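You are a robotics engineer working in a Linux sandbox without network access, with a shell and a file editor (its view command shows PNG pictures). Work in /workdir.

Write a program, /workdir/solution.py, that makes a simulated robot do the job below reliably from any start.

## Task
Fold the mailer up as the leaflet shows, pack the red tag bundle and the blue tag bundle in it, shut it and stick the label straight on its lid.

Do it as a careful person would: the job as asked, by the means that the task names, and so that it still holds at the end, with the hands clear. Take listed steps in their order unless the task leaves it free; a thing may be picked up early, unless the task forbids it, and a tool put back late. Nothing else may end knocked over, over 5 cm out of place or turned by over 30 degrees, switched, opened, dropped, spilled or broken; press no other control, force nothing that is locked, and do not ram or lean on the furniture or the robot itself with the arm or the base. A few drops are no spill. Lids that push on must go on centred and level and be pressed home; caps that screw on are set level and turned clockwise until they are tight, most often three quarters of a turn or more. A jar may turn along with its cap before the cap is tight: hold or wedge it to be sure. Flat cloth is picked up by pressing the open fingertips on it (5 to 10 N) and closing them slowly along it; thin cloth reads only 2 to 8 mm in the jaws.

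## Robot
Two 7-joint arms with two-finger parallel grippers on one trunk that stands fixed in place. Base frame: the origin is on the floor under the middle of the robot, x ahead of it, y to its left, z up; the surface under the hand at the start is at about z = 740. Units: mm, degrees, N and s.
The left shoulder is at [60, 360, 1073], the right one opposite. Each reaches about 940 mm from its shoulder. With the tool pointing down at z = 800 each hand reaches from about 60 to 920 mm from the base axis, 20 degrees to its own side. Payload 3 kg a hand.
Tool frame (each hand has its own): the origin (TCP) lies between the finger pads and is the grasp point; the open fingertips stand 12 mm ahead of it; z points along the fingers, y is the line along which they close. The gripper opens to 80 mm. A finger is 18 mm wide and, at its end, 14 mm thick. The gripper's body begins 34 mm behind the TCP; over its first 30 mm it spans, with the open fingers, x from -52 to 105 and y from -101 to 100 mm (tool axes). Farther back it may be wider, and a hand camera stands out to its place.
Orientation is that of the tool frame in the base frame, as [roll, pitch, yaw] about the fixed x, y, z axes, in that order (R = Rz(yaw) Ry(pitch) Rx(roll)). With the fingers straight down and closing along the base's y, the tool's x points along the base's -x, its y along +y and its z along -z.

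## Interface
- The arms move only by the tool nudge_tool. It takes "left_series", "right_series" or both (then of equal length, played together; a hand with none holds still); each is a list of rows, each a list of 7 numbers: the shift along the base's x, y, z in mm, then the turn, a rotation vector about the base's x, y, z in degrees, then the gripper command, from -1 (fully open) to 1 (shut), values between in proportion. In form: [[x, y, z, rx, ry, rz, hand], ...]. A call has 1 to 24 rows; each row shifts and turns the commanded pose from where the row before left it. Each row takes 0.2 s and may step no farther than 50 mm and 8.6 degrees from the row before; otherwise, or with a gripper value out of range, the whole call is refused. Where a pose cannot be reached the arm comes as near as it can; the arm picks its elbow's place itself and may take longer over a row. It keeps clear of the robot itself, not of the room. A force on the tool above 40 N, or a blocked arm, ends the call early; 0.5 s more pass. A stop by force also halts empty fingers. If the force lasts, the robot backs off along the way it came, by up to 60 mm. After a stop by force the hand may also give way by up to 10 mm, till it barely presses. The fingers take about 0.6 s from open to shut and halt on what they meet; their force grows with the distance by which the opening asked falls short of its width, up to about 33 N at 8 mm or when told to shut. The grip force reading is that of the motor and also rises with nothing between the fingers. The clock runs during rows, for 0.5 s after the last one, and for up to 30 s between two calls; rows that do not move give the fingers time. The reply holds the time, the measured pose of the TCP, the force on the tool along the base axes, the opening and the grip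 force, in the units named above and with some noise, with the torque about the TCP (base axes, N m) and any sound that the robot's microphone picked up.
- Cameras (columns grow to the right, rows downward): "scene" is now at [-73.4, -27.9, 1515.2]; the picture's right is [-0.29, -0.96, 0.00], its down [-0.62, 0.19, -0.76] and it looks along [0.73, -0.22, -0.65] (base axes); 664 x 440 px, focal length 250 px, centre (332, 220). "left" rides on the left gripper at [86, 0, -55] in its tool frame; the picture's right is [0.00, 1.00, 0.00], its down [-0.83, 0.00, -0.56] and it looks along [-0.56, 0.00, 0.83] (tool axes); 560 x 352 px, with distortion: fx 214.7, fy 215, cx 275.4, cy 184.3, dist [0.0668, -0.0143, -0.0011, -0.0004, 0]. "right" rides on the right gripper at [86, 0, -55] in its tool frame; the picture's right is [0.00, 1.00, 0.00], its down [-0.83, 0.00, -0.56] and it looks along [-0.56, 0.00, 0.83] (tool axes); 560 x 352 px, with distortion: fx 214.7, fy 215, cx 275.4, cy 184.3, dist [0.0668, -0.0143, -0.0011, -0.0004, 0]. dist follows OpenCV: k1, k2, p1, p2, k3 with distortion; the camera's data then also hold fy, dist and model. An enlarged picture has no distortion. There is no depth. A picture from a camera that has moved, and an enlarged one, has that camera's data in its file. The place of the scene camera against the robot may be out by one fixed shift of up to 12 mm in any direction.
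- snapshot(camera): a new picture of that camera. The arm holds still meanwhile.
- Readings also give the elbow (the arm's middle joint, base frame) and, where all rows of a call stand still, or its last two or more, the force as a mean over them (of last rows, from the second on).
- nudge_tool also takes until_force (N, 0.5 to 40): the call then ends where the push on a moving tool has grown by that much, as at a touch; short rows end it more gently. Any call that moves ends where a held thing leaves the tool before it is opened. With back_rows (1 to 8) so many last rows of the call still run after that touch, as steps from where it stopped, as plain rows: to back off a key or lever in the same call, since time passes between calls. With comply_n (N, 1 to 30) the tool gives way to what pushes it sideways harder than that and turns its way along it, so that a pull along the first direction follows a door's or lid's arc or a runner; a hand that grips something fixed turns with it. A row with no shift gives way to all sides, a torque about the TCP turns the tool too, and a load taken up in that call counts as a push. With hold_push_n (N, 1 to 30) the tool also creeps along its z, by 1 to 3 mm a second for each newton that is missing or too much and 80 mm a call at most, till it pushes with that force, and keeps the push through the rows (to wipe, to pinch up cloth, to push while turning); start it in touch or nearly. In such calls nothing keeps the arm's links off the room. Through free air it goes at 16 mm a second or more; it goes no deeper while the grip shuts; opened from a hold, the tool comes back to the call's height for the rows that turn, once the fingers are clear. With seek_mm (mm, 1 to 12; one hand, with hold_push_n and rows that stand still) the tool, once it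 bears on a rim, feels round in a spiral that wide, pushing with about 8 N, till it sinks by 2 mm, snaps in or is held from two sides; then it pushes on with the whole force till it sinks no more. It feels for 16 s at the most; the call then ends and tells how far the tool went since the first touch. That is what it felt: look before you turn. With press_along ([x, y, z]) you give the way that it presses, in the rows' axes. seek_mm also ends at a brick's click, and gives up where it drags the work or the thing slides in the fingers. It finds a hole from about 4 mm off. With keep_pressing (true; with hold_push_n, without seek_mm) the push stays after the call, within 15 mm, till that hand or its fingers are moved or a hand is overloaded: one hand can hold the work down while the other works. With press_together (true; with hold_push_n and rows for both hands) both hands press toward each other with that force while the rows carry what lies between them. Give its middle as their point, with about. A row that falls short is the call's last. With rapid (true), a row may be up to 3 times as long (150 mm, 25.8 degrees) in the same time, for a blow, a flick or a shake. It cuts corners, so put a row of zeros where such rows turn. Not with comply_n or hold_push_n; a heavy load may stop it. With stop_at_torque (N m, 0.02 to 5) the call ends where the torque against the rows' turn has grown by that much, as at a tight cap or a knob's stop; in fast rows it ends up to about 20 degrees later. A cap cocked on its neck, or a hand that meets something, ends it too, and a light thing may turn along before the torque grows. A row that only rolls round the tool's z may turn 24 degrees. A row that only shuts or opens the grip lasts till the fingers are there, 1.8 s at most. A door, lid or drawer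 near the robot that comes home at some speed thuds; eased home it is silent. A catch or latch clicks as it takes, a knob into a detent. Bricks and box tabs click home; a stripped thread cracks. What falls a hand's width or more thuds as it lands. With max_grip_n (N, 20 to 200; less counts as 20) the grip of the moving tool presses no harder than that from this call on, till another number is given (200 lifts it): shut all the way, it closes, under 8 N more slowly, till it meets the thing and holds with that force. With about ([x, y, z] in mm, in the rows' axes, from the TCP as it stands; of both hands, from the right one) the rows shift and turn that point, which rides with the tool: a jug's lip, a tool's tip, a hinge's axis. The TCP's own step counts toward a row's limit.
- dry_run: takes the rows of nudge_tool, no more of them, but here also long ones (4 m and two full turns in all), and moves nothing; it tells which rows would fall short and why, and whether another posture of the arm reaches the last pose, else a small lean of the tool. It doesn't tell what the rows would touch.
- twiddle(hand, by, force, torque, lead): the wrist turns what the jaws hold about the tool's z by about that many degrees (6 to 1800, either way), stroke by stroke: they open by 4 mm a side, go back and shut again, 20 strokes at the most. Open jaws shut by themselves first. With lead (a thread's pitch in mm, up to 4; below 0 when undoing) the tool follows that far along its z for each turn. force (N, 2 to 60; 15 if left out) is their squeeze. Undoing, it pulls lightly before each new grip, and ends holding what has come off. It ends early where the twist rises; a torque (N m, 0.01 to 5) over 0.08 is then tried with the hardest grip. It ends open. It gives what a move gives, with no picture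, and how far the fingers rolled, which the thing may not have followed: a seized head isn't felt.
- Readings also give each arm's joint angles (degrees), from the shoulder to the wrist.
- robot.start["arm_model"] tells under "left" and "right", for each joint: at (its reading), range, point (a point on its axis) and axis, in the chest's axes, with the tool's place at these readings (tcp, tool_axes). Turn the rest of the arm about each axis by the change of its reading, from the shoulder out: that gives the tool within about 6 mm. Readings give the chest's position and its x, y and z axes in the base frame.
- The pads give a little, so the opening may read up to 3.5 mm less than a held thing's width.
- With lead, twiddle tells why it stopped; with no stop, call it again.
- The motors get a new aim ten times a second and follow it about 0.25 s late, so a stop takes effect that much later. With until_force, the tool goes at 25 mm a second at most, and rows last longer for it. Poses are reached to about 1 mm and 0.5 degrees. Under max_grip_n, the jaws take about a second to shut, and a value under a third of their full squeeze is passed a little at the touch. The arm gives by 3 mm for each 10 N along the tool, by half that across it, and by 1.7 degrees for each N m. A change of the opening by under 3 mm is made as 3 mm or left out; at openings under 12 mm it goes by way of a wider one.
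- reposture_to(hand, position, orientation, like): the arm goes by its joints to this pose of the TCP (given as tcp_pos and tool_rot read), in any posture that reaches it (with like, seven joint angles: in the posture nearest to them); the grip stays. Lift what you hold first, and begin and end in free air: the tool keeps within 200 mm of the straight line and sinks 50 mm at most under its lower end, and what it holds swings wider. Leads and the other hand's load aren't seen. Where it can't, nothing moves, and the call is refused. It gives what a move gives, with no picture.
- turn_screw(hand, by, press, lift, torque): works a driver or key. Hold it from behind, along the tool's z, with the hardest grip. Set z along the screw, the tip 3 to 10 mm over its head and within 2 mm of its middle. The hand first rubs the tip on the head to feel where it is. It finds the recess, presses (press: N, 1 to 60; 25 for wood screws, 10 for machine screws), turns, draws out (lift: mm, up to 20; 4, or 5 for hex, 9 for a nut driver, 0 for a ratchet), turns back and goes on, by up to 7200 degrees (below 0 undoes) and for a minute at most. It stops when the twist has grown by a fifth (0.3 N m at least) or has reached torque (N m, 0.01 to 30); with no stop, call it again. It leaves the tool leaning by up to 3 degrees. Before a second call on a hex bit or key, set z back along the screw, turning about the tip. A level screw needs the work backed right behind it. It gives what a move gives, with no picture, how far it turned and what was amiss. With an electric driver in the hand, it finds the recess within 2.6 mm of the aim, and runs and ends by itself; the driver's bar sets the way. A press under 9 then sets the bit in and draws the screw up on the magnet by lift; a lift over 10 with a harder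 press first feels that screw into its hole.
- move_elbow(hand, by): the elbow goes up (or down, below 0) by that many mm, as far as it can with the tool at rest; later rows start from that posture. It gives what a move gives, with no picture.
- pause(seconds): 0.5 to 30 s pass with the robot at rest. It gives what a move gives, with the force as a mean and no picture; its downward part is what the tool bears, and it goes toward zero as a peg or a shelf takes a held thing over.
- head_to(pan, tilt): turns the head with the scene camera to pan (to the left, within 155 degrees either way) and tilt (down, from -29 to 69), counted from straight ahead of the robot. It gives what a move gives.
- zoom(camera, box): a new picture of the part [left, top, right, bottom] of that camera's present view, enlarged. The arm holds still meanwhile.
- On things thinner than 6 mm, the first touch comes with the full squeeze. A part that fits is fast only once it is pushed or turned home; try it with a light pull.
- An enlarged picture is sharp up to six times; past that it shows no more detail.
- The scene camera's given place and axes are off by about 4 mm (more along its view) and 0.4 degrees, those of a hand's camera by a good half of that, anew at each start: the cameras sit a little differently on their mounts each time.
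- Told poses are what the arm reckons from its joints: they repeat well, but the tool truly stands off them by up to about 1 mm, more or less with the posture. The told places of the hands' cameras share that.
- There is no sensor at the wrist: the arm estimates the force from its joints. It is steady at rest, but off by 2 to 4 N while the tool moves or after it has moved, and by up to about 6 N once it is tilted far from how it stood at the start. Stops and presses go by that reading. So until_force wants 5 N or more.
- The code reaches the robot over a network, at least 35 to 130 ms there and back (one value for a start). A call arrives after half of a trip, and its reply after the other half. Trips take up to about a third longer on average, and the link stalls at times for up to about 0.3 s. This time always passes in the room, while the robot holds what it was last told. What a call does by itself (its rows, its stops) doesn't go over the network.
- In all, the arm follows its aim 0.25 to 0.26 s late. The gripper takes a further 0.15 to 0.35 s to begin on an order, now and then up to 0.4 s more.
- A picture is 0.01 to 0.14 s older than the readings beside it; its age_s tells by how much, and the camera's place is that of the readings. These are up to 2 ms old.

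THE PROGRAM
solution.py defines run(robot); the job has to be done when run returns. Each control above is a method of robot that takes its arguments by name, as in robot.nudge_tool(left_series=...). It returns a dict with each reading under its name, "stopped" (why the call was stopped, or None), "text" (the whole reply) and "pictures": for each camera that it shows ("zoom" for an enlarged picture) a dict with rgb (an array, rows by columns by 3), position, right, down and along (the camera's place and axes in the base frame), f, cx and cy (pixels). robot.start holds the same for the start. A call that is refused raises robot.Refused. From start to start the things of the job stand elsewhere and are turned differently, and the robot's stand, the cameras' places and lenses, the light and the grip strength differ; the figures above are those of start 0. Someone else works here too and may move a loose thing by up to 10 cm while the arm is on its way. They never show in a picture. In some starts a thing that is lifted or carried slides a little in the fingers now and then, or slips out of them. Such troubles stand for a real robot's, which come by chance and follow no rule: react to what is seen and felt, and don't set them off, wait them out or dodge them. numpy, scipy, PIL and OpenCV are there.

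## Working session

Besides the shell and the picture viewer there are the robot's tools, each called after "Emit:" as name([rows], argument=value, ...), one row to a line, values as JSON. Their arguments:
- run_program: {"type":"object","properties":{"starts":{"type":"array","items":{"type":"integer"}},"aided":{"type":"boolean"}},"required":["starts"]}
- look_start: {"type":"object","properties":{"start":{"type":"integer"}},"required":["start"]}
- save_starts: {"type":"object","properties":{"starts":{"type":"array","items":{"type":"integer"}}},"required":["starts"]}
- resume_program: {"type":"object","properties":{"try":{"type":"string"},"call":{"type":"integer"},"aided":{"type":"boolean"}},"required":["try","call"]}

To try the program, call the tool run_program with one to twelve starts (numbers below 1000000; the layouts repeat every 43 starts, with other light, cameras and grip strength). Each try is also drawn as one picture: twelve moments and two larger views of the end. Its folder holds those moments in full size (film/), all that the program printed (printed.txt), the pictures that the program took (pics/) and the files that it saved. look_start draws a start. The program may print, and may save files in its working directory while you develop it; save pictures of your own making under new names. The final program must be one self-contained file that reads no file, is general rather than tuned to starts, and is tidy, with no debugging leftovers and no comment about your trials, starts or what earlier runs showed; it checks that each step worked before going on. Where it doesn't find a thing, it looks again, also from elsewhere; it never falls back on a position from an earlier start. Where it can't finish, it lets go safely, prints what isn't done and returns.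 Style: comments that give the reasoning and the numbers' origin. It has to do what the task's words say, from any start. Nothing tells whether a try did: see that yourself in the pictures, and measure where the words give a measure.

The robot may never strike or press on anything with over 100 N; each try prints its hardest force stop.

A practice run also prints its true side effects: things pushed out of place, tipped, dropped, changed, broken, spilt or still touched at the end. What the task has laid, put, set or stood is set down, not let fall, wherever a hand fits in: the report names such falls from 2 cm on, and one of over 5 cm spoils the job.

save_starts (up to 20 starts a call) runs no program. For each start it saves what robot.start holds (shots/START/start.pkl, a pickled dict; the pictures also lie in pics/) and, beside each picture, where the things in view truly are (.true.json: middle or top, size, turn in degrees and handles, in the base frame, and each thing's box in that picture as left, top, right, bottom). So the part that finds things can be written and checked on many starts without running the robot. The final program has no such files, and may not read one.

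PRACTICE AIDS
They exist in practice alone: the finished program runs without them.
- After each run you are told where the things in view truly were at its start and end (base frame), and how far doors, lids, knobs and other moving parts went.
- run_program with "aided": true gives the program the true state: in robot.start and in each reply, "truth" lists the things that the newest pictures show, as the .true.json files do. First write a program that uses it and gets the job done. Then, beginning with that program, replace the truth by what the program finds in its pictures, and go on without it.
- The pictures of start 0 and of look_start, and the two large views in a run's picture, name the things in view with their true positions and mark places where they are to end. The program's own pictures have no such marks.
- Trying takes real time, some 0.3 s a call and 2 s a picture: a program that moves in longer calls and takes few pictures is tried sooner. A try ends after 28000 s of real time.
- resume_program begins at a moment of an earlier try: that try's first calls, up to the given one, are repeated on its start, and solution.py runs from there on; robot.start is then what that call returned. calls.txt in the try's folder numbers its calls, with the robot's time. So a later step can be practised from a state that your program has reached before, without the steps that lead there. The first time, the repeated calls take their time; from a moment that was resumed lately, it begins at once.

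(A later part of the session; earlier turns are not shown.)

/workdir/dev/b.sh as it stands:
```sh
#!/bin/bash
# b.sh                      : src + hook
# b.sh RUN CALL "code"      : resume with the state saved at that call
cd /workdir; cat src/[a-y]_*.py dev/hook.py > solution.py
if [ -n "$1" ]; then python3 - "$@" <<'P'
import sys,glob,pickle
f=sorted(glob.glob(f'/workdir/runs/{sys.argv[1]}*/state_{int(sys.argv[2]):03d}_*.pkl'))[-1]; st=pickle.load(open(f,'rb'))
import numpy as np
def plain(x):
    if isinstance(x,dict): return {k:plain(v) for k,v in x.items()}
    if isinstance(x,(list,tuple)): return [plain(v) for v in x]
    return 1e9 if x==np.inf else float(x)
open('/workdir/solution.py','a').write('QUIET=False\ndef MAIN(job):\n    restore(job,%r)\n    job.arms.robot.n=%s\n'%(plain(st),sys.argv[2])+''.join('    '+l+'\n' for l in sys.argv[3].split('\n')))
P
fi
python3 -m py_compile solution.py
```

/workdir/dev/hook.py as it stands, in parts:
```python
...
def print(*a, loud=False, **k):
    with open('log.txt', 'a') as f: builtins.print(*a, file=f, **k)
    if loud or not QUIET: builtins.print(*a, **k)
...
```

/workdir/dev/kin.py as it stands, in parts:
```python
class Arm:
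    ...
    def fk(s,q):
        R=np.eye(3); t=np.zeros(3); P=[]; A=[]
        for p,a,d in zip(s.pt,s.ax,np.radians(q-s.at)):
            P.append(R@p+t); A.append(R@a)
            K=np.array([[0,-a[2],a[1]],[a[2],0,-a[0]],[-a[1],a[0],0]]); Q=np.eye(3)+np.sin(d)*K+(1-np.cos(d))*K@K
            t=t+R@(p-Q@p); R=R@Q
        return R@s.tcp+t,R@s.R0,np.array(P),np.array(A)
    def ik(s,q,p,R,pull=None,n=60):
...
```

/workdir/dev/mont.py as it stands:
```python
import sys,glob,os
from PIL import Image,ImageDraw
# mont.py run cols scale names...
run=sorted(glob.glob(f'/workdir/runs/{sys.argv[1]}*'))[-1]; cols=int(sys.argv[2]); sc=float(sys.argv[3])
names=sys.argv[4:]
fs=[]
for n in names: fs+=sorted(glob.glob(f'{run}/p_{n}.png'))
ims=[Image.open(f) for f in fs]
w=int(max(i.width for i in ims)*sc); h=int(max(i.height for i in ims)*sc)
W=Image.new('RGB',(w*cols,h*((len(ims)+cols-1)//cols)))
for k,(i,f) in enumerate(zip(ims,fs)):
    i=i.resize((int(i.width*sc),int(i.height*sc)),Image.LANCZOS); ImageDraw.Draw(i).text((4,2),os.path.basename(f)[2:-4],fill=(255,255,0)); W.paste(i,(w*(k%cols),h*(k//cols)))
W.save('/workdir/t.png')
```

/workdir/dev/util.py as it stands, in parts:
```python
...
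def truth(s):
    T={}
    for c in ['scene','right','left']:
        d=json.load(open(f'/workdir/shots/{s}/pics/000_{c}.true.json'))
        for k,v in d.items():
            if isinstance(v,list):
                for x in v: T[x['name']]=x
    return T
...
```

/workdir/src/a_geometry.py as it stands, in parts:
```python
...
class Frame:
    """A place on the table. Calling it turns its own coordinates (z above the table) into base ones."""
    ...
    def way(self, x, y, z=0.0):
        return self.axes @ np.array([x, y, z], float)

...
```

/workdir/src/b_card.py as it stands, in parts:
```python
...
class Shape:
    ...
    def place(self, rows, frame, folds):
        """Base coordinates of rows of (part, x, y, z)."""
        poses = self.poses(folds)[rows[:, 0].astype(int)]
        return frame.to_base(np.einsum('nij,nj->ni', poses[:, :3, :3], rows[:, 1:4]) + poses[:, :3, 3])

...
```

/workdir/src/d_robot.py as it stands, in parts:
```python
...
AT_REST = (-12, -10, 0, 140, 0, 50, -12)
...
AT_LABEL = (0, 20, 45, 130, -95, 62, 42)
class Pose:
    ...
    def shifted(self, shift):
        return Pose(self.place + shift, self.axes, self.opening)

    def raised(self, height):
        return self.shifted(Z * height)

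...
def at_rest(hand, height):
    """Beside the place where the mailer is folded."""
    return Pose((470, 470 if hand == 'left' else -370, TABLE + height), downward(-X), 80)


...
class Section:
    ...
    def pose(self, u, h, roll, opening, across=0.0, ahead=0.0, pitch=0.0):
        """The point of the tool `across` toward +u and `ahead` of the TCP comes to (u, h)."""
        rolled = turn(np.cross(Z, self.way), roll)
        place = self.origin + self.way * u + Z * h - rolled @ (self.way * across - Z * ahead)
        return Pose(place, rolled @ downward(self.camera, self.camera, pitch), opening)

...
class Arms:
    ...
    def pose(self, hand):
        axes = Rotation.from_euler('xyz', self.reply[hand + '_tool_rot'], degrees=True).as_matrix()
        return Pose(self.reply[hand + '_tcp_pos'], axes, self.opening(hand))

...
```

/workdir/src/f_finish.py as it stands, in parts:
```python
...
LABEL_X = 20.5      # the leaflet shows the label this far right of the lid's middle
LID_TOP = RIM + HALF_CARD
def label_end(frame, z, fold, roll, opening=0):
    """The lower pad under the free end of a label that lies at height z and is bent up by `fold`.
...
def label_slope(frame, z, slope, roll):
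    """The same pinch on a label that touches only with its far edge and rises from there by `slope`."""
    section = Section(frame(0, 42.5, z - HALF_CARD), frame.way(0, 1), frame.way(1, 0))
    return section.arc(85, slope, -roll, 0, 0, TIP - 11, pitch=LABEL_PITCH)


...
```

View /workdir/t.png

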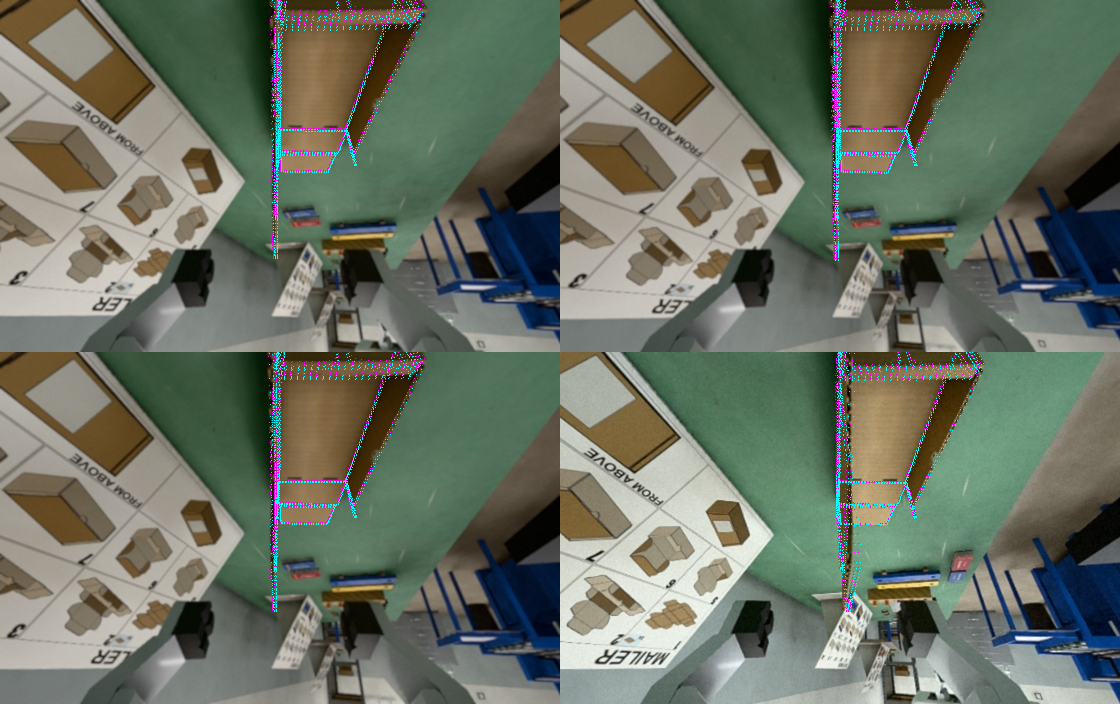

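Emit:
resume_program(try="runs/156_start20", call=191, aided=true)

```text
start 20: the program ran to its end; ended at 397 s after 27 calls; force stops 1, the hardest at 40 N; side effects: order box flap is still touched; order box left front ear is still touched; order box left dust is still touched; picture: runs/157_start20/film.png
truly, at the start (base frame, mm): mailer middle [573.0, -86.0, 741.0], turned 36.0 degrees; red tag bundle middle [493.0, 199.0, 748.0], turned -7.0 degrees; mailer inside top [571.0, -83.0, 743.0], turned 36.0 degrees; blue tag bundle middle [580.0, 300.0, 748.0], turned -168.0 degrees; label middle [637.0, -421.0, 815.0], turned -64.0 degrees; mailer left inner wall middle [428.0, -193.0, 741.0], turned to 0.0 degrees (shut 90.0, open 0.0); mailer left front ear middle [534.0, -216.0, 741.0], turned to -0.0 degrees (shut 90.0, open 0.0); mailer left wall top middle [453.0, -174.0, 741.0], turned to 0.0 degrees (shut 90.0, open 0.0); mailer left outer wall middle [479.0, -156.0, 741.0], turned to -0.0 degrees (shut 90.0, open 0.0); mailer right lid wing middle [555.0, 104.0, 741.0], turned to 0.0 degrees (shut 90.0, open 0.0); mailer tuck flap middle [431.0, 108.0, 741.0], turned to -0.0 degrees (shut 90.0, open 0.0); mailer left back ear middle [438.0, -85.0, 741.0], turned to 0.0 degrees (shut 90.0, open 0.0); mailer front wall middle [622.0, -153.0, 741.0], turned to 0.0 degrees (shut 90.0, open 0.0); mailer lid middle [477.0, 45.0, 741.0], turned to -0.0 degrees (shut 90.0, open 0.0); head plate middle [590.0, 447.0, 758.0], turned 0.0 degrees; mailer right back ear middle [613.0, 43.0, 741.0], turned to 0.0 degrees (shut 90.0, open 0.0)
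truly, at the end (base frame, mm): mailer middle [620.0, -91.0, 769.0], turned -109.0 degrees; red tag bundle middle [445.0, 379.0, 748.0], turned -90.0 degrees; mailer inside top [624.0, -92.0, 769.0], turned -109.0 degrees; blue tag bundle middle [444.0, 488.0, 748.0], turned 90.0 degrees; label middle [637.0, -421.0, 815.0], turned -64.0 degrees; mailer left front ear middle [598.0, 32.0, 794.0], turned to -36.9 degrees (shut 90.0, open 0.0); mailer tuck flap middle [644.0, -72.0, 924.0], turned to -26.9 degrees (shut 90.0, open 0.0); mailer left wall top middle [670.0, 48.0, 754.0], turned to -1.5 degrees (shut 90.0, open 0.0); mailer left outer wall middle [658.0, 18.0, 754.0], turned to 9.6 degrees (shut 90.0, open 0.0); mailer left inner wall middle [681.0, 77.0, 754.0], turned to 1.0 degrees (shut 90.0, open 0.0); mailer right lid wing middle [635.0, -183.0, 871.0], turned to -1.4 degrees (shut 90.0, open 0.0); mailer lid middle [666.0, -92.0, 855.0], turned to 47.0 degrees (shut 90.0, open 0.0); mailer right wall top middle [608.0, -166.0, 837.0], turned to 90.6 degrees (shut 90.0, open 0.0); mailer left back ear middle [687.0, -15.0, 774.0], turned to 74.2 degrees (shut 90.0, open 0.0); mailer front wall middle [578.0, -70.0, 809.0], turned to 88.3 degrees (shut 90.0, open 0.0); mailer right front ear middle [572.0, -158.0, 817.0], turned to 89.4 degrees (shut 90.0, open 0.0)
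truly, parts that move: mailer left inner wall turns from 90 (shut) to 0 (open) degrees: 0 at the start, 0 to 1.1 on the way, 1 at the end; mailer left front ear turns from 90 (shut) to 0 (open) degrees: -0 at the start, -58.5 to -0 on the way, -36.9 at the end; mailer left wall top turns from 90 (shut) to 0 (open) degrees: 0 at the start, -2 to 1 on the way, -1.5 at the end; mailer left outer wall turns from 90 (shut) to 0 (open) degrees: -0 at the start, -0 to 11.6 on the way, 9.6 at the end; mailer right lid wing turns from 90 (shut) to 0 (open) degrees: 0 at the start, -1.4 to 0 on the way, -1.4 at the end; mailer tuck flap turns from 90 (shut) to 0 (open) degrees: -0 at the start, -31.1 to 9.2 on the way, -26.9 at the end; mailer left back ear turns from 90 (shut) to 0 (open) degrees: 0 at the start, -1.3 to 129 on the way, 74.2 at the end; mailer front wall turns from 90 (shut) to 0 (open) degrees: 0 at the start, 0 to 157.3 on the way, 88.3 at the end
  > t01s l [-188.8   29.3  197.5] e[0. 0. 0.] F[-0.3  1.6  0.9] w55.8 r [ 48.   42.1 202.9] e[-0.3 -0.8  1.1] F[3.  0.2 1.8] w2.9 
       BW=91 L=4 RBE=90 RFE=89 RIW=88 ROW=90 RWT=91 TF=-3 @-0.5,-2.1,0.4 t0
  > t02m l [-191.    29.5   78.6] e[-1.5  0.1  0.8] F[-1.5  0.3 -0.6] w79.8 r [ 48.2  42.1 202.9] e[-0.1 -0.9  1.1] F[2.4 0.9 1.4] w2.9 
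       LFE=-28 L=3 RBE=90 RWT=91 TF=-3 @-0.5,-2.1,0.4 t0
   !198 ['stopped in row 3 (left hand): the force on the tool passed its limit at 40 N (the read']
  > t03m l [-133.4   29.4   32.1] e[-4.   0.1 -0.7] F[-8.7 -0.1 -0.3] w79.8 r [ 51.3  43.7 205. ] e[2.5 1.5 1.9] F[8.5 0.7 2.6] w2.9 
       BW=91 LFE=-28 L=4 RWT=91 TF=-3 @6.1,0.1,0.4 t1
  > t04m l [-46.3  19.1  46.6] e[ 4.4 -0.3  0.7] F[ 0.4 -1.9 -0.8] w29.9 r [ 48.8  42.8 203.2] e[-0.1  0.5  0.1] F[ 2.4  3.2 -0.8] w2.9 
       BW=91 FW=88 LBE=129 LFE=-28 LLW=15 L=8 RIW=88 TF=-7 @0.1,8.6,-0.6 t1
  > t05m l [-73.6 -30.  136.1] e[ 4.3 -0.9 -0.6] F[-0.3  0.4  0.6] w72.2 r [ 48.8  42.6 202.8] e[-0.1  0.3 -0.3] F[ 1.5  0.7 -2.2] w2.9 
       BW=91 FW=88 LBE=75 LFE=-28 LLW=15 L=5 RWT=91 TF=-4 @0.7,0.4,0.4 t0
  > t06m l [-115.3  -51.1   51.3] e[ 4.7  2.9 12. ] F[ 0.8 -8.3 23.3] w76.3 r [ 48.   41.6 201.1] e[-0.8 -0.7 -2. ] F[-1.5  0.1 -5.8] w2.9 
       FW=88 LFE=-28 LLW=24 LOW=12 L=62 RFE=89 RWT=91 TF=-31 @27.9,26.3,-1.6 t24
  > t07m l [-114.5  -53.6   39.3] e[5.5 0.4 0. ] F[-0.8 -0.8  1.6] w0.0 r [ 49.1  43.7 207. ] e[0.3 1.5 3.9] F[3.7 0.6 3.3] w2.9 
       FW=88 LBE=74 LFE=-37 LLW=12 LOW=10 L=47 RWT=91 TF=-27 @28.6,27.6,-0.6 t17
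TROUBLE 215 the left hand has not got the front ear [('front_ear', 1210), ('pinches', 995)]
left [-114.5  -53.6   39.3] [-0.5  1.   1.6] 0.0 [ 60.  42. -31. 112.  38.  35.  75.]
right [ 49.1  43.7 207. ] [-0.6 -3.7  3.3] 2.9 [ 24.  16.  -2. 122.  40.  30. -83.]
FW=88 LBE=74 LFE=-37 LOW=10 L=47 RFE=89 RWT=91 TF=-27
FW=88 LBE=74 LFE=-37 LOW=10 L=47 RFE=89 RWT=91 TF=-27
FW=88 LBE=74 LFE=-37 LOW=10 L=47 RFE=89 RWT=91 TF=-27
```

```bash
cd /workdir; python3 dev/mont.py 157 2 1 't03*' 't04*' 't06*'; for r in runs/153_* runs/156_*; do echo $r $(grep -E "^[0-9]+ ears" $r/log.txt | cut -d' ' -f2- | tr '\n' ' ') $(grep -B1 -E "^[0-9]+ ears l" $r/log.txt | grep -o "|.*"); done
```

```text
runs/153_start14 ears r [-2.1 -4.2 -0.3] ears l [-0.3 -0.5 -0.7] | LBE=72 LFE=83 L=4 RBE=90 RWT=89
runs/153_start17 ears r [ 0.5 2.2 -0.5] ears l [-2.6 -0.5 0.2] | LBE=77 LFE=85 RBE=90 RWT=90
runs/153_start22 ears r [-0.6 3.4 -0.3] ears l [-0.5 0.2 0.6] | LBE=74 LFE=85 L=3 RBE=90 RWT=88
runs/153_start3 ears r [ 0.1 1.7 -0.1] ears l [-2.1 1.1 0.1] | LBE=73 LFE=81 RBE=90 RWT=88
runs/156_start20 ears r [-0.5 -2.3 -0.7]
runs/156_start23 ears r [-3.2 -0.8 -0. ] ears l [-4. 0.1 -0. ] | LBE=75 LFE=84 RBE=90 RWT=89
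runs/156_start33 ears r [-3.3 -1.3 0.3] ears l [-0.1 -1.4 0.4] | LBE=73 LFE=83 L=3 RBE=90 RWT=88
runs/156_start35 ears r [-1.1 7.3 -0.5] ears l [-1.6 3.4 -0. ] | LBE=77 LFE=85 RBE=90 RWT=88
runs/156_start37 ears r [1.5 9.6 0.2] ears l [-2.7 2.8 0.2] | LBE=80 LFE=89 RBE=90 RWT=90
runs/156_start42 ears r [0.8 6.2 0.5]
```

View /workdir/t.png

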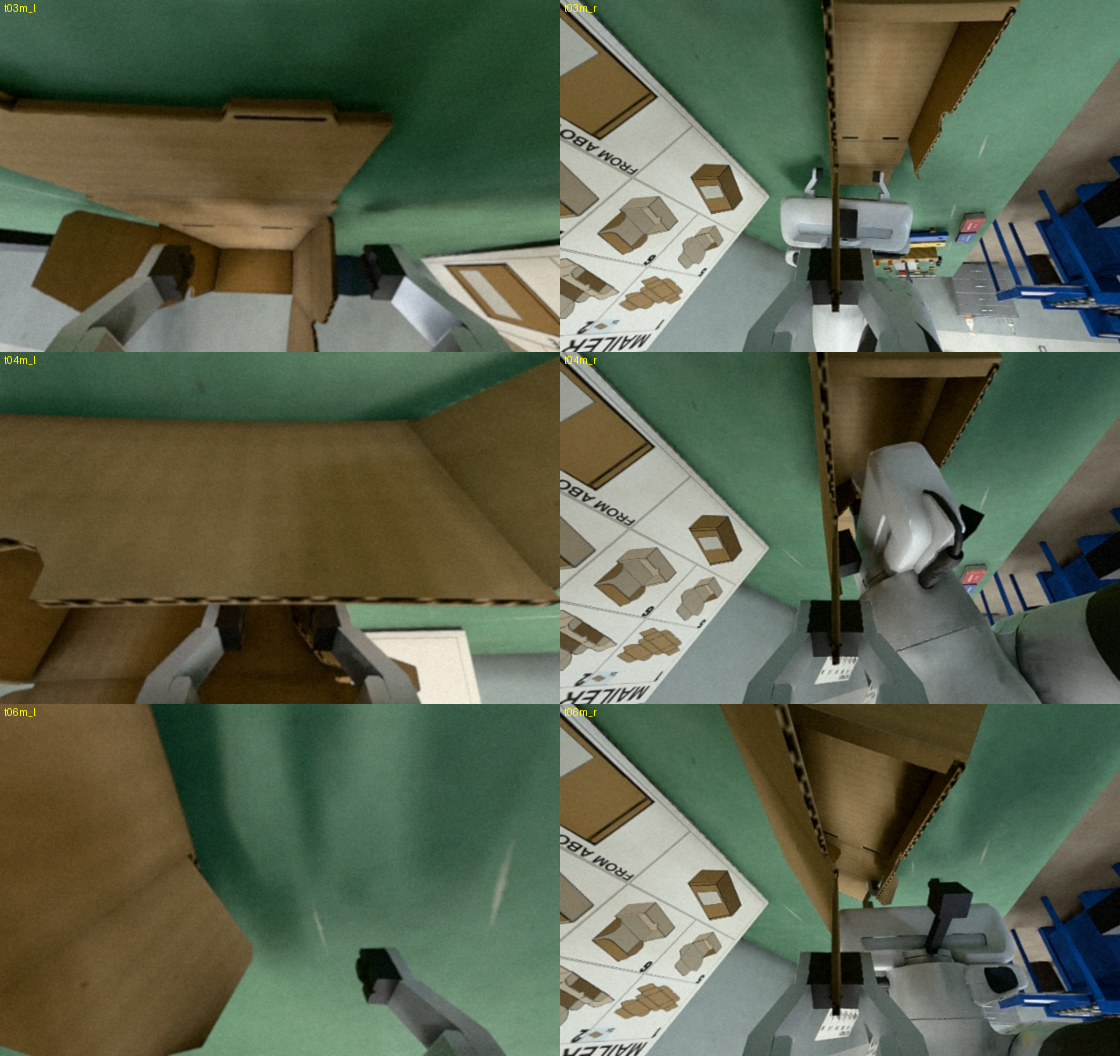

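```bash
cd /workdir; cat > dev/sw.py <<'E'
import sys,pickle,glob
exec(open('/workdir/dev/fake.py').read())
exec(''.join(open(f).read() for f in sorted(glob.glob('/workdir/src/[a-y]_*.py'))))
np.set_printoptions(precision=1, suppress=True, linewidth=160)
def path(h,q0,pose,like,show=True):
    A=ARM[h]; like=np.array(like,float); q,e=A.ik(like,pose.place,pose.axes,pull=like,n=300); q0=np.array(q0,float)
    p0=A.fk(q0)[0]; d=pose.place-p0; off=sink=0
    for t in np.linspace(0,1,21):
        p=A.fk(q0+(q-q0)*t)[0]; s=np.clip((p-p0)@d/(d@d+1e-9),0,1)
        off=max(off,np.linalg.norm(p-p0-d*s)); sink=max(sink,min(p0[2],pose.place[2])-p[2])
    if show: print('goal q',q.round(),'e %.1f off %.0f sink %.0f'%(e,off,sink))
    return q,off,sink
E
cat > /tmp/a.py <<'E'
exec(open('/workdir/dev/sw.py').read())
for run,c,q in (('156_start37',302,[46,12,-42,136,151,10,104]),('156_start35',392,[-9,13,-1,131,129,12,112]),('156_start23',325,[43,15,-47,135,152,10,108]),('153_start17',318,[-11,36,-7,112,-21,-13,-91])):
    st=pickle.load(open(f'/workdir/runs/{run}/state_{c}_take_label.pkl','rb')); box=Frame(*st['box'])
    P=label_slope(Frame(*box(LABEL_X, 0)[:2], box.yaw), LID_TOP + 30, 32, 58).shifted(box.way(50,0,35)); print(run)
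    for h in (0,90,200): path('right',q,P.raised(h),AT_LABEL)
    for h in (0,200): path('right',q,at_rest('right',460+h),AT_REST)
E
python3 /tmp/a.py; grep -h "take_label q" runs/1[45]*/log.txt | sort -u | head -30; python3 - <<'E'
import sys; sys.path.insert(0,'/workdir/dev')
from util import *
import pickle
L=pickle.load(open('/workdir/dev/lay3.pkl','rb')); print(type(L), list(L.items())[:2] if isinstance(L,dict) else L[:2])
import glob
for s in range(43):
    try: t=truth(s)['label']; print(s,[round(v) for v in t['centre'][:2]],round(t['yaw']),end=' | ')
    except Exception as e: print(s,'?',end=' | ')
E
```

```text
156_start37
goal q [  1.  24.  42. 128. -87.  75.  41.] e 0.0 off 134 sink 77
goal q [ -3.  10.  46. 129. -77.  70.  30.] e 0.0 off 124 sink 9
goal q [  0.  -4.  41. 126. -65.  68.  15.] e 0.0 off 114 sink 0
goal q [ -8. -27.   5. 127.   3.  80.  -4.] e 0.0 off 156 sink 0
goal q [ -9. -17.   5.  87.   2. 110.  -3.] e 0.0 off 228 sink 0
156_start35
goal q [  2.  23.  43. 129. -87.  75.  41.] e 0.0 off 98 sink 60
goal q [ -2.   9.  46. 130. -77.  70.  31.] e 0.0 off 88 sink 0
goal q [  1.  -5.  41. 128. -64.  67.  15.] e 0.0 off 84 sink 0
goal q [ -8. -27.   5. 127.   3.  80.  -4.] e 0.0 off 141 sink 0
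goal q [ -9. -17.   5.  87.   2. 110.  -3.] e 0.0 off 206 sink 0
156_start23
goal q [  3.  24.  43. 128. -84.  78.  42.] e 0.0 off 134 sink 82
goal q [ -1.  11.  47. 129. -74.  74.  32.] e 0.0 off 124 sink 15
goal q [  1.  -3.  43. 126. -63.  72.  17.] e 0.0 off 118 sink 0
goal q [ -8. -27.   5. 127.   3.  80.  -4.] e 0.0 off 156 sink 0
goal q [ -9. -17.   5.  87.   2. 110.  -3.] e 0.0 off 230 sink 0
153_start17
goal q [  1.  24.  42. 128. -88.  74.  41.] e 0.0 off 89 sink 85
goal q [ -3.  11.  45. 129. -78.  70.  30.] e 0.0 off 89 sink 23
goal q [ -1.  -3.  41. 126. -66.  67.  15.] e 0.0 off 88 sink 0
goal q [ -8. -27.   5. 127.   3.  80.  -4.] e 0.0 off 63 sink 0
goal q [ -9. -17.   5.  87.   2. 110.  -3.] e 0.0 off 108 sink 0
300 take_label q [ 78.  15. -80. 145. 162.  12. 103.]
302 take_label q [ 46.  12. -42. 136. 151.  10. 104.]
304 take_label q [  0.  -7.   8. 158. -96.  31.  24.]
316 take_label q [-48.   8.  45. 143. -99.  33.  18.] elbow (-447, 312)
318 take_label q [-11.  36.  -7. 112. -21. -13. -91.]
322 take_label q [  0.  -7.   8. 158. -96.  31.  25.]
322 take_label q [  1.  -7.   7. 158. -96.  31.  25.]
325 take_label q [ 43.  15. -47. 135. 152.  10. 108.]
341 take_label q [-42.   8.  47. 143. -96.  35.  18.]
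343 take_label q [ -25.   16.   16.  130. -106.   22.   12.]
351 take_label q [-27.  21.  40. 127. -79.  54.  18.]
364 take_label q [ -90.  -12.   71.  151. -164.   10.   71.] elbow (-506, 359)
365 take_label q [-39.  10.  45. 141. -89.  41.  19.]
392 take_label q [ -9.  13.  -1. 131. 129.  12. 112.]
<class 'dict'> [(0, {'edge': 385, 'leaf': (np.float64(862.95), np.float64(124.5), np.float64(5.710593137499643)), 'foot': np.float64(852.0), 'yp': 497}), (1, {'edge': 435, 'leaf': (np.float64(924.9107142857143), np.float64(-247.5), np.float64(10.124671655397817)), 'foot': np.float64(894.0), 'yp': 347})]
0 [594, -340] -71 | 1 [648, -492] -115 | 2 [677, -467] -72 | 3 [659, -448] -98 | 4 [657, -557] -91 | 5 [613, -294] -110 | 6 [405, -515] -73 | 7 [555, -459] -71 | 8 [498, -342] -102 | 9 [728, -439] -119 | 10 [638, -460] -109 | 11 [686, -556] -75 | 12 [730, -439] -91 | 13 [753, -452] -121 | 14 [474, -522] -96 | 15 [668, -434] -115 | 16 [579, -456] -55 | 17 [795, -522] -74 | 18 [539, -425] -73 | 19 [675, -418] -94 | 20 [637, -421] -64 | 21 [560, -412] -80 | 22 [590, -419] -106 | 23 [595, -436] -70 | 24 [559, -483] -64 | 25 [591, -361] -103 | 26 [488, -504] -115 | 27 [439, -499] -62 | 28 [506, -463] -108 | 29 [725, -357] -51 | 30 [497, -407] -81 | 31 [608, -415] -101 | 32 [772, -404] -94 | 33 [650, -345] -120 | 34 [650, -268] -83 | 35 [618, -477] -61 | 36 [563, -539] -69 | 37 [598, -354] -58 | 38 [624, -447] -115 | 39 [515, -558] -86 | 40 [606, -386] -109 | 41 [595, -363] -110 | 42 [420, -399] -106 | 
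```

```bash
cd /workdir; cat > /tmp/a.py <<'E'
exec(open('/workdir/dev/sw.py').read())
from util import truth
A=ARM['right']
def best(pose,seeds,room=420):
    lo,hi=A.lim.T
    def f(q):
        p,R,P,_=A.fk(q)
        return np.r_[p-pose.place,np.degrees(Rot.from_matrix(R@pose.axes.T).as_rotvec()),15/(np.r_[np.minimum(q-lo,hi-q),abs(q[5])]+3),max(abs(P[3][1])-room,0)/15]
    fits=[optimize.least_squares(f,s,bounds=(lo,hi),max_nfev=40) for s in seeds]
    r=min(fits,key=lambda r:r.cost); return r.x,r.cost
neg=[(-q3,15,q3,140,-100,45,20) for q3 in (-20,40)]
pos=[(-q3,15,q3,140,100,45,-150) for q3 in (-50,-10)]
for s in (29,16,37,35,27,20,24,36,23,0,6,17,11,14,39,26,13,33,42,32):
    t=truth(s)['label']; lab=Frame(*t['centre'][:2],t['yaw']); out=[]
    for pitch in (-45,-35,-20,0,20):
        LABEL_PITCH=pitch; P=label_end(lab,75,20,40,52)
        q,c=best(P,neg); q2,c2=best(P,pos)
        out.append('%d: %4.1f q6=%2.0f/%4.1f q5=%4.0f q6=%2.0f q7=%4.0f'%(pitch,c,q[5],c2,q2[4],q2[5],q2[6]))
    print(s,round(t['yaw']),*out,sep=' |')
E
python3 /tmp/a.py
```

```text
29 |-51 |-45:  0.4 q6=33/ 1.3 q5= 148 q6=22 q7=-192 |-35:  0.8 q6=19/ 1.0 q5= 143 q6=35 q7=-193 |-20: 10.6 q6= 3/ 0.8 q5= 136 q6=55 q7=-193 |0:  7.9 q6=-30/ 1.0 q5= 116 q6=67 q7=-200 |20: 132.3 q6=-33/ 0.4 q5=  59 q6=45 q7=-193
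16 |-55 |-45:  2.9 q6=38/ 4.0 q5= 159 q6=38 q7=-196 |-35: 18.1 q6=26/ 2.1 q5= 155 q6=52 q7=-198 |-20: 49.4 q6= 8/ 1.6 q5= 145 q6=73 q7=-199 |0: 25.8 q6=-31/32.7 q5=  66 q6=14 q7=-207 |20: 116.5 q6=-33/ 5.6 q5=  63 q6=48 q7=-206
37 |-58 |-45:  0.3 q6=45/ 1.3 q5= 150 q6=20 q7=-182 |-35:  0.6 q6=33/ 1.0 q5= 149 q6=33 q7=-187 |-20:  7.7 q6=15/ 0.8 q5= 142 q6=53 q7=-191 |0: 36.3 q6=-8/ 0.8 q5= 132 q6=81 q7=-194 |20: 39.6 q6=-32/ 2.6 q5=  73 q6=34 q7=-204
35 |-61 |-45:  0.8 q6=36/ 2.1 q5= 155 q6=31 q7=-194 |-35:  5.6 q6=24/ 1.4 q5= 151 q6=44 q7=-195 |-20: 33.7 q6= 8/ 1.1 q5= 142 q6=64 q7=-196 |0: 22.0 q6=-31/ 1.1 q5= 131 q6=91 q7=-198 |20: 111.0 q6=-33/ 2.6 q5=  70 q6=49 q7=-204
27 |-62 |-45: 11.7 q6=46/18.1 q5= 162 q6=41 q7=-181 |-35: 45.6 q6=33/ 8.3 q5= 161 q6=54 q7=-201 |-20: 75.8 q6=14/ 4.0 q5= 153 q6=80 q7=-201 |0: 39.8 q6=-31/62.2 q5=  53 q6= 5 q7=-206 |20: 100.8 q6=-32/20.9 q5=  51 q6=38 q7=-207
20 |-64 |-45:  0.3 q6=41/ 1.2 q5= 148 q6=19 q7=-184 |-35:  0.6 q6=28/ 0.9 q5= 146 q6=32 q7=-188 |-20:  9.3 q6=11/ 0.8 q5= 140 q6=52 q7=-191 |0:  8.2 q6=-30/ 0.7 q5= 130 q6=78 q7=-193 |20: 59.5 q6=-32/ 1.0 q5= 113 q6=93 q7=-200
24 |-64 |-45:  0.8 q6=40/ 2.6 q5= 157 q6=32 q7=-190 |-35:  6.3 q6=29/ 1.7 q5= 154 q6=45 q7=-194 |-20: 39.4 q6=13/ 1.2 q5= 145 q6=66 q7=-196 |0: 24.2 q6=-31/ 1.3 q5= 133 q6=94 q7=-199 |20: 90.8 q6=-32/ 6.9 q5=  69 q6=44 q7=-206
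36 |-69 |-45:  0.9 q6=37/ 2.5 q5= 157 q6=32 q7=-192 |-35:  8.5 q6=27/ 1.6 q5= 153 q6=45 q7=-195 |-20: 45.1 q6=11/ 1.2 q5= 144 q6=66 q7=-196 |0: 31.7 q6=-31/ 1.3 q5= 132 q6=93 q7=-199 |20: 111.9 q6=-33/ 6.6 q5=  71 q6=49 q7=-206
23 |-70 |-45:  0.3 q6=45/ 1.2 q5= 146 q6=16 q7=-177 |-35:  0.5 q6=32/ 0.9 q5= 146 q6=29 q7=-184 |-20:  6.6 q6=16/ 0.7 q5= 142 q6=48 q7=-189 |0: 46.7 q6=-6/ 0.7 q5= 132 q6=76 q7=-192 |20: 48.6 q6=-32/ 1.3 q5= 112 q6=87 q7=-202
0 |-71 |-45:  0.2 q6=53/ 0.9 q5=  13 q6=-20 q7= -56 |-35:  0.3 q6=43/ 3.4 q5=   0 q6=-29 q7= -56 |-20:  0.6 q6=23/ 0.6 q5= 139 q6=35 q7=-178 |0: 20.8 q6= 5/ 0.6 q5= 132 q6=58 q7=-189 |20: 17.5 q6=-31/ 1.0 q5= 113 q6=67 q7=-200
6 |-73 |-45:  2.9 q6=47/182.6 q5=  17 q6=-33 q7= -54 |-35: 16.5 q6=37/ 8.9 q5= 161 q6=45 q7=-187 |-20: 58.8 q6=20/ 6.4 q5= 152 q6=65 q7=-202 |0: 39.6 q6=-31/83.9 q5=  60 q6= 3 q7=-206 |20: 80.5 q6=-32/22.8 q5=  56 q6=31 q7=-207
17 |-74 |-45:  0.3 q6=28/ 1.3 q5= 123 q6=-9 q7=-186 |-35:  0.6 q6=13/ 0.7 q5= 122 q6=17 q7=-170 |-20:  1.9 q6=-10/ 0.5 q5= 122 q6=32 q7=-181 |0: 17.0 q6=-31/ 0.4 q5= 112 q6=51 q7=-186 |20:  0.3 q6=49/ 0.3 q5=  75 q6=49 q7=-185
11 |-75 |-45:  0.3 q6=30/24.9 q5= 147 q6=-1 q7=-204 |-35:  0.7 q6=17/ 0.8 q5= 140 q6=27 q7=-187 |-20: 15.5 q6= 4/ 0.6 q5= 135 q6=47 q7=-189 |0: 19.8 q6=-31/ 0.7 q5= 120 q6=63 q7=-196 |20: 115.9 q6=-33/ 0.6 q5= 106 q6=82 q7=-196
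14 |-96 |-45:  0.4 q6=47/ 1.5 q5=  28 q6=-23 q7= -61 |-35:  0.4 q6=37/ 0.9 q5= 138 q6=19 q7=-157 |-20:  1.0 q6=25/ 0.8 q5= 145 q6=36 q7=-176 |0: 45.5 q6=11/ 0.9 q5= 138 q6=61 q7=-188 |20: 50.3 q6=-31/ 0.9 q5= 129 q6=94 q7=-192
39 |-86 |-45:  0.3 q6=44/ 1.2 q5= 147 q6=17 q7=-174 |-35:  0.6 q6=32/ 1.0 q5= 149 q6=30 q7=-182 |-20: 13.4 q6=19/ 0.8 q5= 145 q6=49 q7=-189 |0: 72.9 q6=-3/ 0.8 q5= 134 q6=78 q7=-193 |20: 70.3 q6=-32/ 0.9 q5= 125 q6=107 q7=-196
26 |-115 |-45:  0.2 q6=63/ 0.7 q5=  54 q6=20 q7= -66 |-35:  0.3 q6=50/ 0.9 q5= 127 q6=-19 q7=-155 |-20:  0.4 q6=35/ 0.6 q5= 120 q6=22 q7=-132 |0:  2.5 q6=18/ 0.6 q5= 141 q6=37 q7=-168 |20: 76.9 q6=10/ 0.7 q5= 137 q6=61 q7=-184
13 |-121 |-45:  0.1 q6=73/ 0.2 q5= -11 q6=48 q7= -22 |-35:  0.1 q6=64/ 0.2 q5=   1 q6=33 q7= -31 |-20:  0.1 q6=47/30.4 q5= 157 q6=-32 q7=-199 |0:  0.4 q6=17/ 0.4 q5= 102 q6=23 q7=-118 |20:  6.3 q6=-4/ 0.3 q5= 126 q6=28 q7=-161
33 |-120 |-45:  0.1 q6=69/ 0.2 q5=  -3 q6=48 q7= -19 |-35:  0.1 q6=63/ 0.2 q5=  -2 q6=34 q7= -22 |-20:  0.1 q6=59/ 0.4 q5=  50 q6=22 q7= -61 |0:  0.2 q6=32/ 1.1 q5= 131 q6=-10 q7=-163 |20:  1.2 q6=14/ 0.4 q5= 139 q6=29 q7=-160
42 |-106 |-45:  0.5 q6=67/ 0.5 q5= -82 q6=60 q7=  34 |-35:  0.7 q6=49/ 0.7 q5= -93 q6=49 q7=  36 |-20:  1.0 q6=28/ 1.1 q5= 120 q6=18 q7=-120 |0:  1.8 q6=25/ 1.7 q5= 151 q6=29 q7=-173 |20: 75.5 q6=16/ 4.2 q5= 143 q6=46 q7=-200
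32 |-94 |-45:  0.1 q6=64/ 0.4 q5= -29 q6=20 q7= -21 |-35:  0.2 q6=51/11.1 q5= 146 q6=-31 q7=-202 |-20:  0.2 q6=27/ 0.5 q5=  97 q6=20 q7=-128 |0:  5.7 q6= 4/ 0.3 q5= 117 q6=30 q7=-162 |20:  4.3 q6=-29/ 0.3 q5= 118 q6=50 q7=-175
```

```bash
cd /workdir; dev/b.sh 156_start37 302 "a=job.arms
def sw(tag,pose,like):
    o=Rotation.from_matrix(pose.axes).as_euler('xyz',degrees=True).tolist()
    k={} if like is None else dict(like=list(map(float,like)))
    try: a.call('reposture_to',hand='right',position=pose.place.tolist(),orientation=o,**k); a.sync('right'); print(tag,'OK',np.round(a.reply['right_joint angles']),a.reply['text'][:200].splitlines()[0]); return True
    except a.robot.Refused as e: print(tag,e)
q=a.reply['right_joint angles']; p=a.pose('right'); print(q, a.reply['right_elbow'])
goal=label_slope(job.label_place(), LID_TOP + 30, 32, 58).shifted(job.box.way(50,0,35))
sw('rest',at_rest('right',460),AT_REST) or sw('rest300',at_rest('right',300),AT_REST) or sw('rest q7',at_rest('right',400),(-12,-10,0,140,60,50,60)) or sw('up',p.raised(100),q)
sw('rest2',at_rest('right',460),AT_REST)
sw('goal',goal.raised(90),AT_LABEL)
sw('goal any',goal.raised(90),None)
sw('goal',goal,AT_LABEL)"
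```

```text
(no output)
```

Emit:
resume_program(try="runs/156_start37", call=302, aided=true)

```text
start 37: the program ran to its end; ended at 652 s after 8 calls; force stops 1, the hardest at 40 N; side effects: order label is still touched; picture: runs/158_start37/film.png
truly, at the start (base frame, mm): mailer middle [568.0, -24.0, 741.0], turned -107.0 degrees; red tag bundle middle [760.0, 146.0, 748.0], turned -170.0 degrees; mailer inside top [572.0, -25.0, 743.0], turned -107.0 degrees; blue tag bundle middle [622.0, 377.0, 748.0], turned -140.0 degrees; label middle [598.0, -354.0, 815.0], turned -58.0 degrees; label feeder middle [632.0, -332.0, 777.0], turned -58.0 degrees; mailer left inner wall middle [622.0, 148.0, 741.0], turned to 0.0 degrees (shut 90.0, open 0.0); mailer left wall top middle [612.0, 118.0, 741.0], turned to 0.0 degrees (shut 90.0, open 0.0); mailer left front ear middle [523.0, 104.0, 741.0], turned to -0.0 degrees (shut 90.0, open 0.0); mailer left outer wall middle [603.0, 88.0, 741.0], turned to -0.0 degrees (shut 90.0, open 0.0); mailer right back ear middle [614.0, -152.0, 741.0], turned to 0.0 degrees (shut 90.0, open 0.0); mailer right inner wall middle [515.0, -196.0, 741.0], turned to 0.0 degrees (shut 90.0, open 0.0); mailer right lid wing middle [696.0, -166.0, 741.0], turned to 0.0 degrees (shut 90.0, open 0.0); mailer right wall top middle [524.0, -166.0, 741.0], turned to 0.0 degrees (shut 90.0, open 0.0); mailer right outer wall middle [534.0, -136.0, 741.0], turned to -0.0 degrees (shut 90.0, open 0.0); mailer left back ear middle [678.0, 56.0, 741.0], turned to 0.0 degrees (shut 90.0, open 0.0)
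truly, at the end (base frame, mm): mailer middle [601.0, -57.0, 741.0], turned -108.0 degrees; red tag bundle middle [597.0, -86.0, 751.0], turned 161.0 degrees; mailer inside top [605.0, -58.0, 743.0], turned -108.0 degrees; blue tag bundle middle [615.0, -31.0, 751.0], turned 161.0 degrees; label middle [595.0, -356.0, 972.0], turned -58.0 degrees; label feeder middle [632.0, -332.0, 777.0], turned -58.0 degrees; mailer right wall top middle [574.0, -138.0, 799.0], turned to 89.5 degrees (shut 90.0, open 0.0); head plate middle [640.0, 497.0, 758.0], turned 0.0 degrees; mailer right back ear middle [602.0, -147.0, 768.0], turned to 89.5 degrees (shut 90.0, open 0.0); mailer right outer wall middle [573.0, -141.0, 770.0], turned to 89.5 degrees (shut 90.0, open 0.0); mailer right lid wing middle [577.0, -131.0, 776.0], turned to 88.9 degrees (shut 90.0, open 0.0); plate rest middle [640.0, 536.0, 746.0], turned -90.0 degrees; stripper plate middle [640.0, 575.0, 756.0], turned 0.0 degrees; mailer right front ear middle [545.0, -128.0, 769.0], turned to 89.5 degrees (shut 90.0, open 0.0); mailer lid middle [602.0, -57.0, 796.0], turned to 91.5 degrees (shut 90.0, open 0.0); hole punch middle [675.0, 670.0, 770.0], turned -90.0 degrees
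truly, parts that move: mailer left inner wall turns from 90 (shut) to 0 (open) degrees: 0 at the start, -2.9 to 99.3 on the way, 89 at the end; mailer left wall top turns from 90 (shut) to 0 (open) degrees: 0 at the start, -3.4 to 99.5 on the way, 90.2 at the end; mailer left front ear turns from 90 (shut) to 0 (open) degrees: -0 at the start, -68.8 to 158.6 on the way, 89.5 at the end; mailer left outer wall turns from 90 (shut) to 0 (open) degrees: -0 at the start, -6.9 to 90.5 on the way, 89.5 at the end; mailer right back ear turns from 90 (shut) to 0 (open) degrees: 0 at the start, -9.1 to 132.6 on the way, 89.5 at the end; mailer right inner wall turns from 90 (shut) to 0 (open) degrees: 0 at the start, -2.1 to 102.3 on the way, 89.7 at the end; mailer right lid wing turns from 90 (shut) to 0 (open) degrees: 0 at the start, -1.4 to 153 on the way, 88.9 at the end; mailer right wall top turns from 90 (shut) to 0 (open) degrees: 0 at the start, -2.6 to 93.4 on the way, 89.5 at the end
[45.6, 12.4, -42.0, 135.6, 150.7, 10.3, 103.6] [188.9, -307.1, 1369.2]
rest it found no way there; nothing moved
rest300 it found no way there; nothing moved
rest q7 it found no way there; nothing moved
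up OK [ 57.  -3. -50. 133. 139.  -6. 110.] time_s: 651.5
rest2 it found no way there; nothing moved
goal it found no way there; nothing moved
goal any it found no way there; nothing moved
goal it found no way there; nothing moved
```

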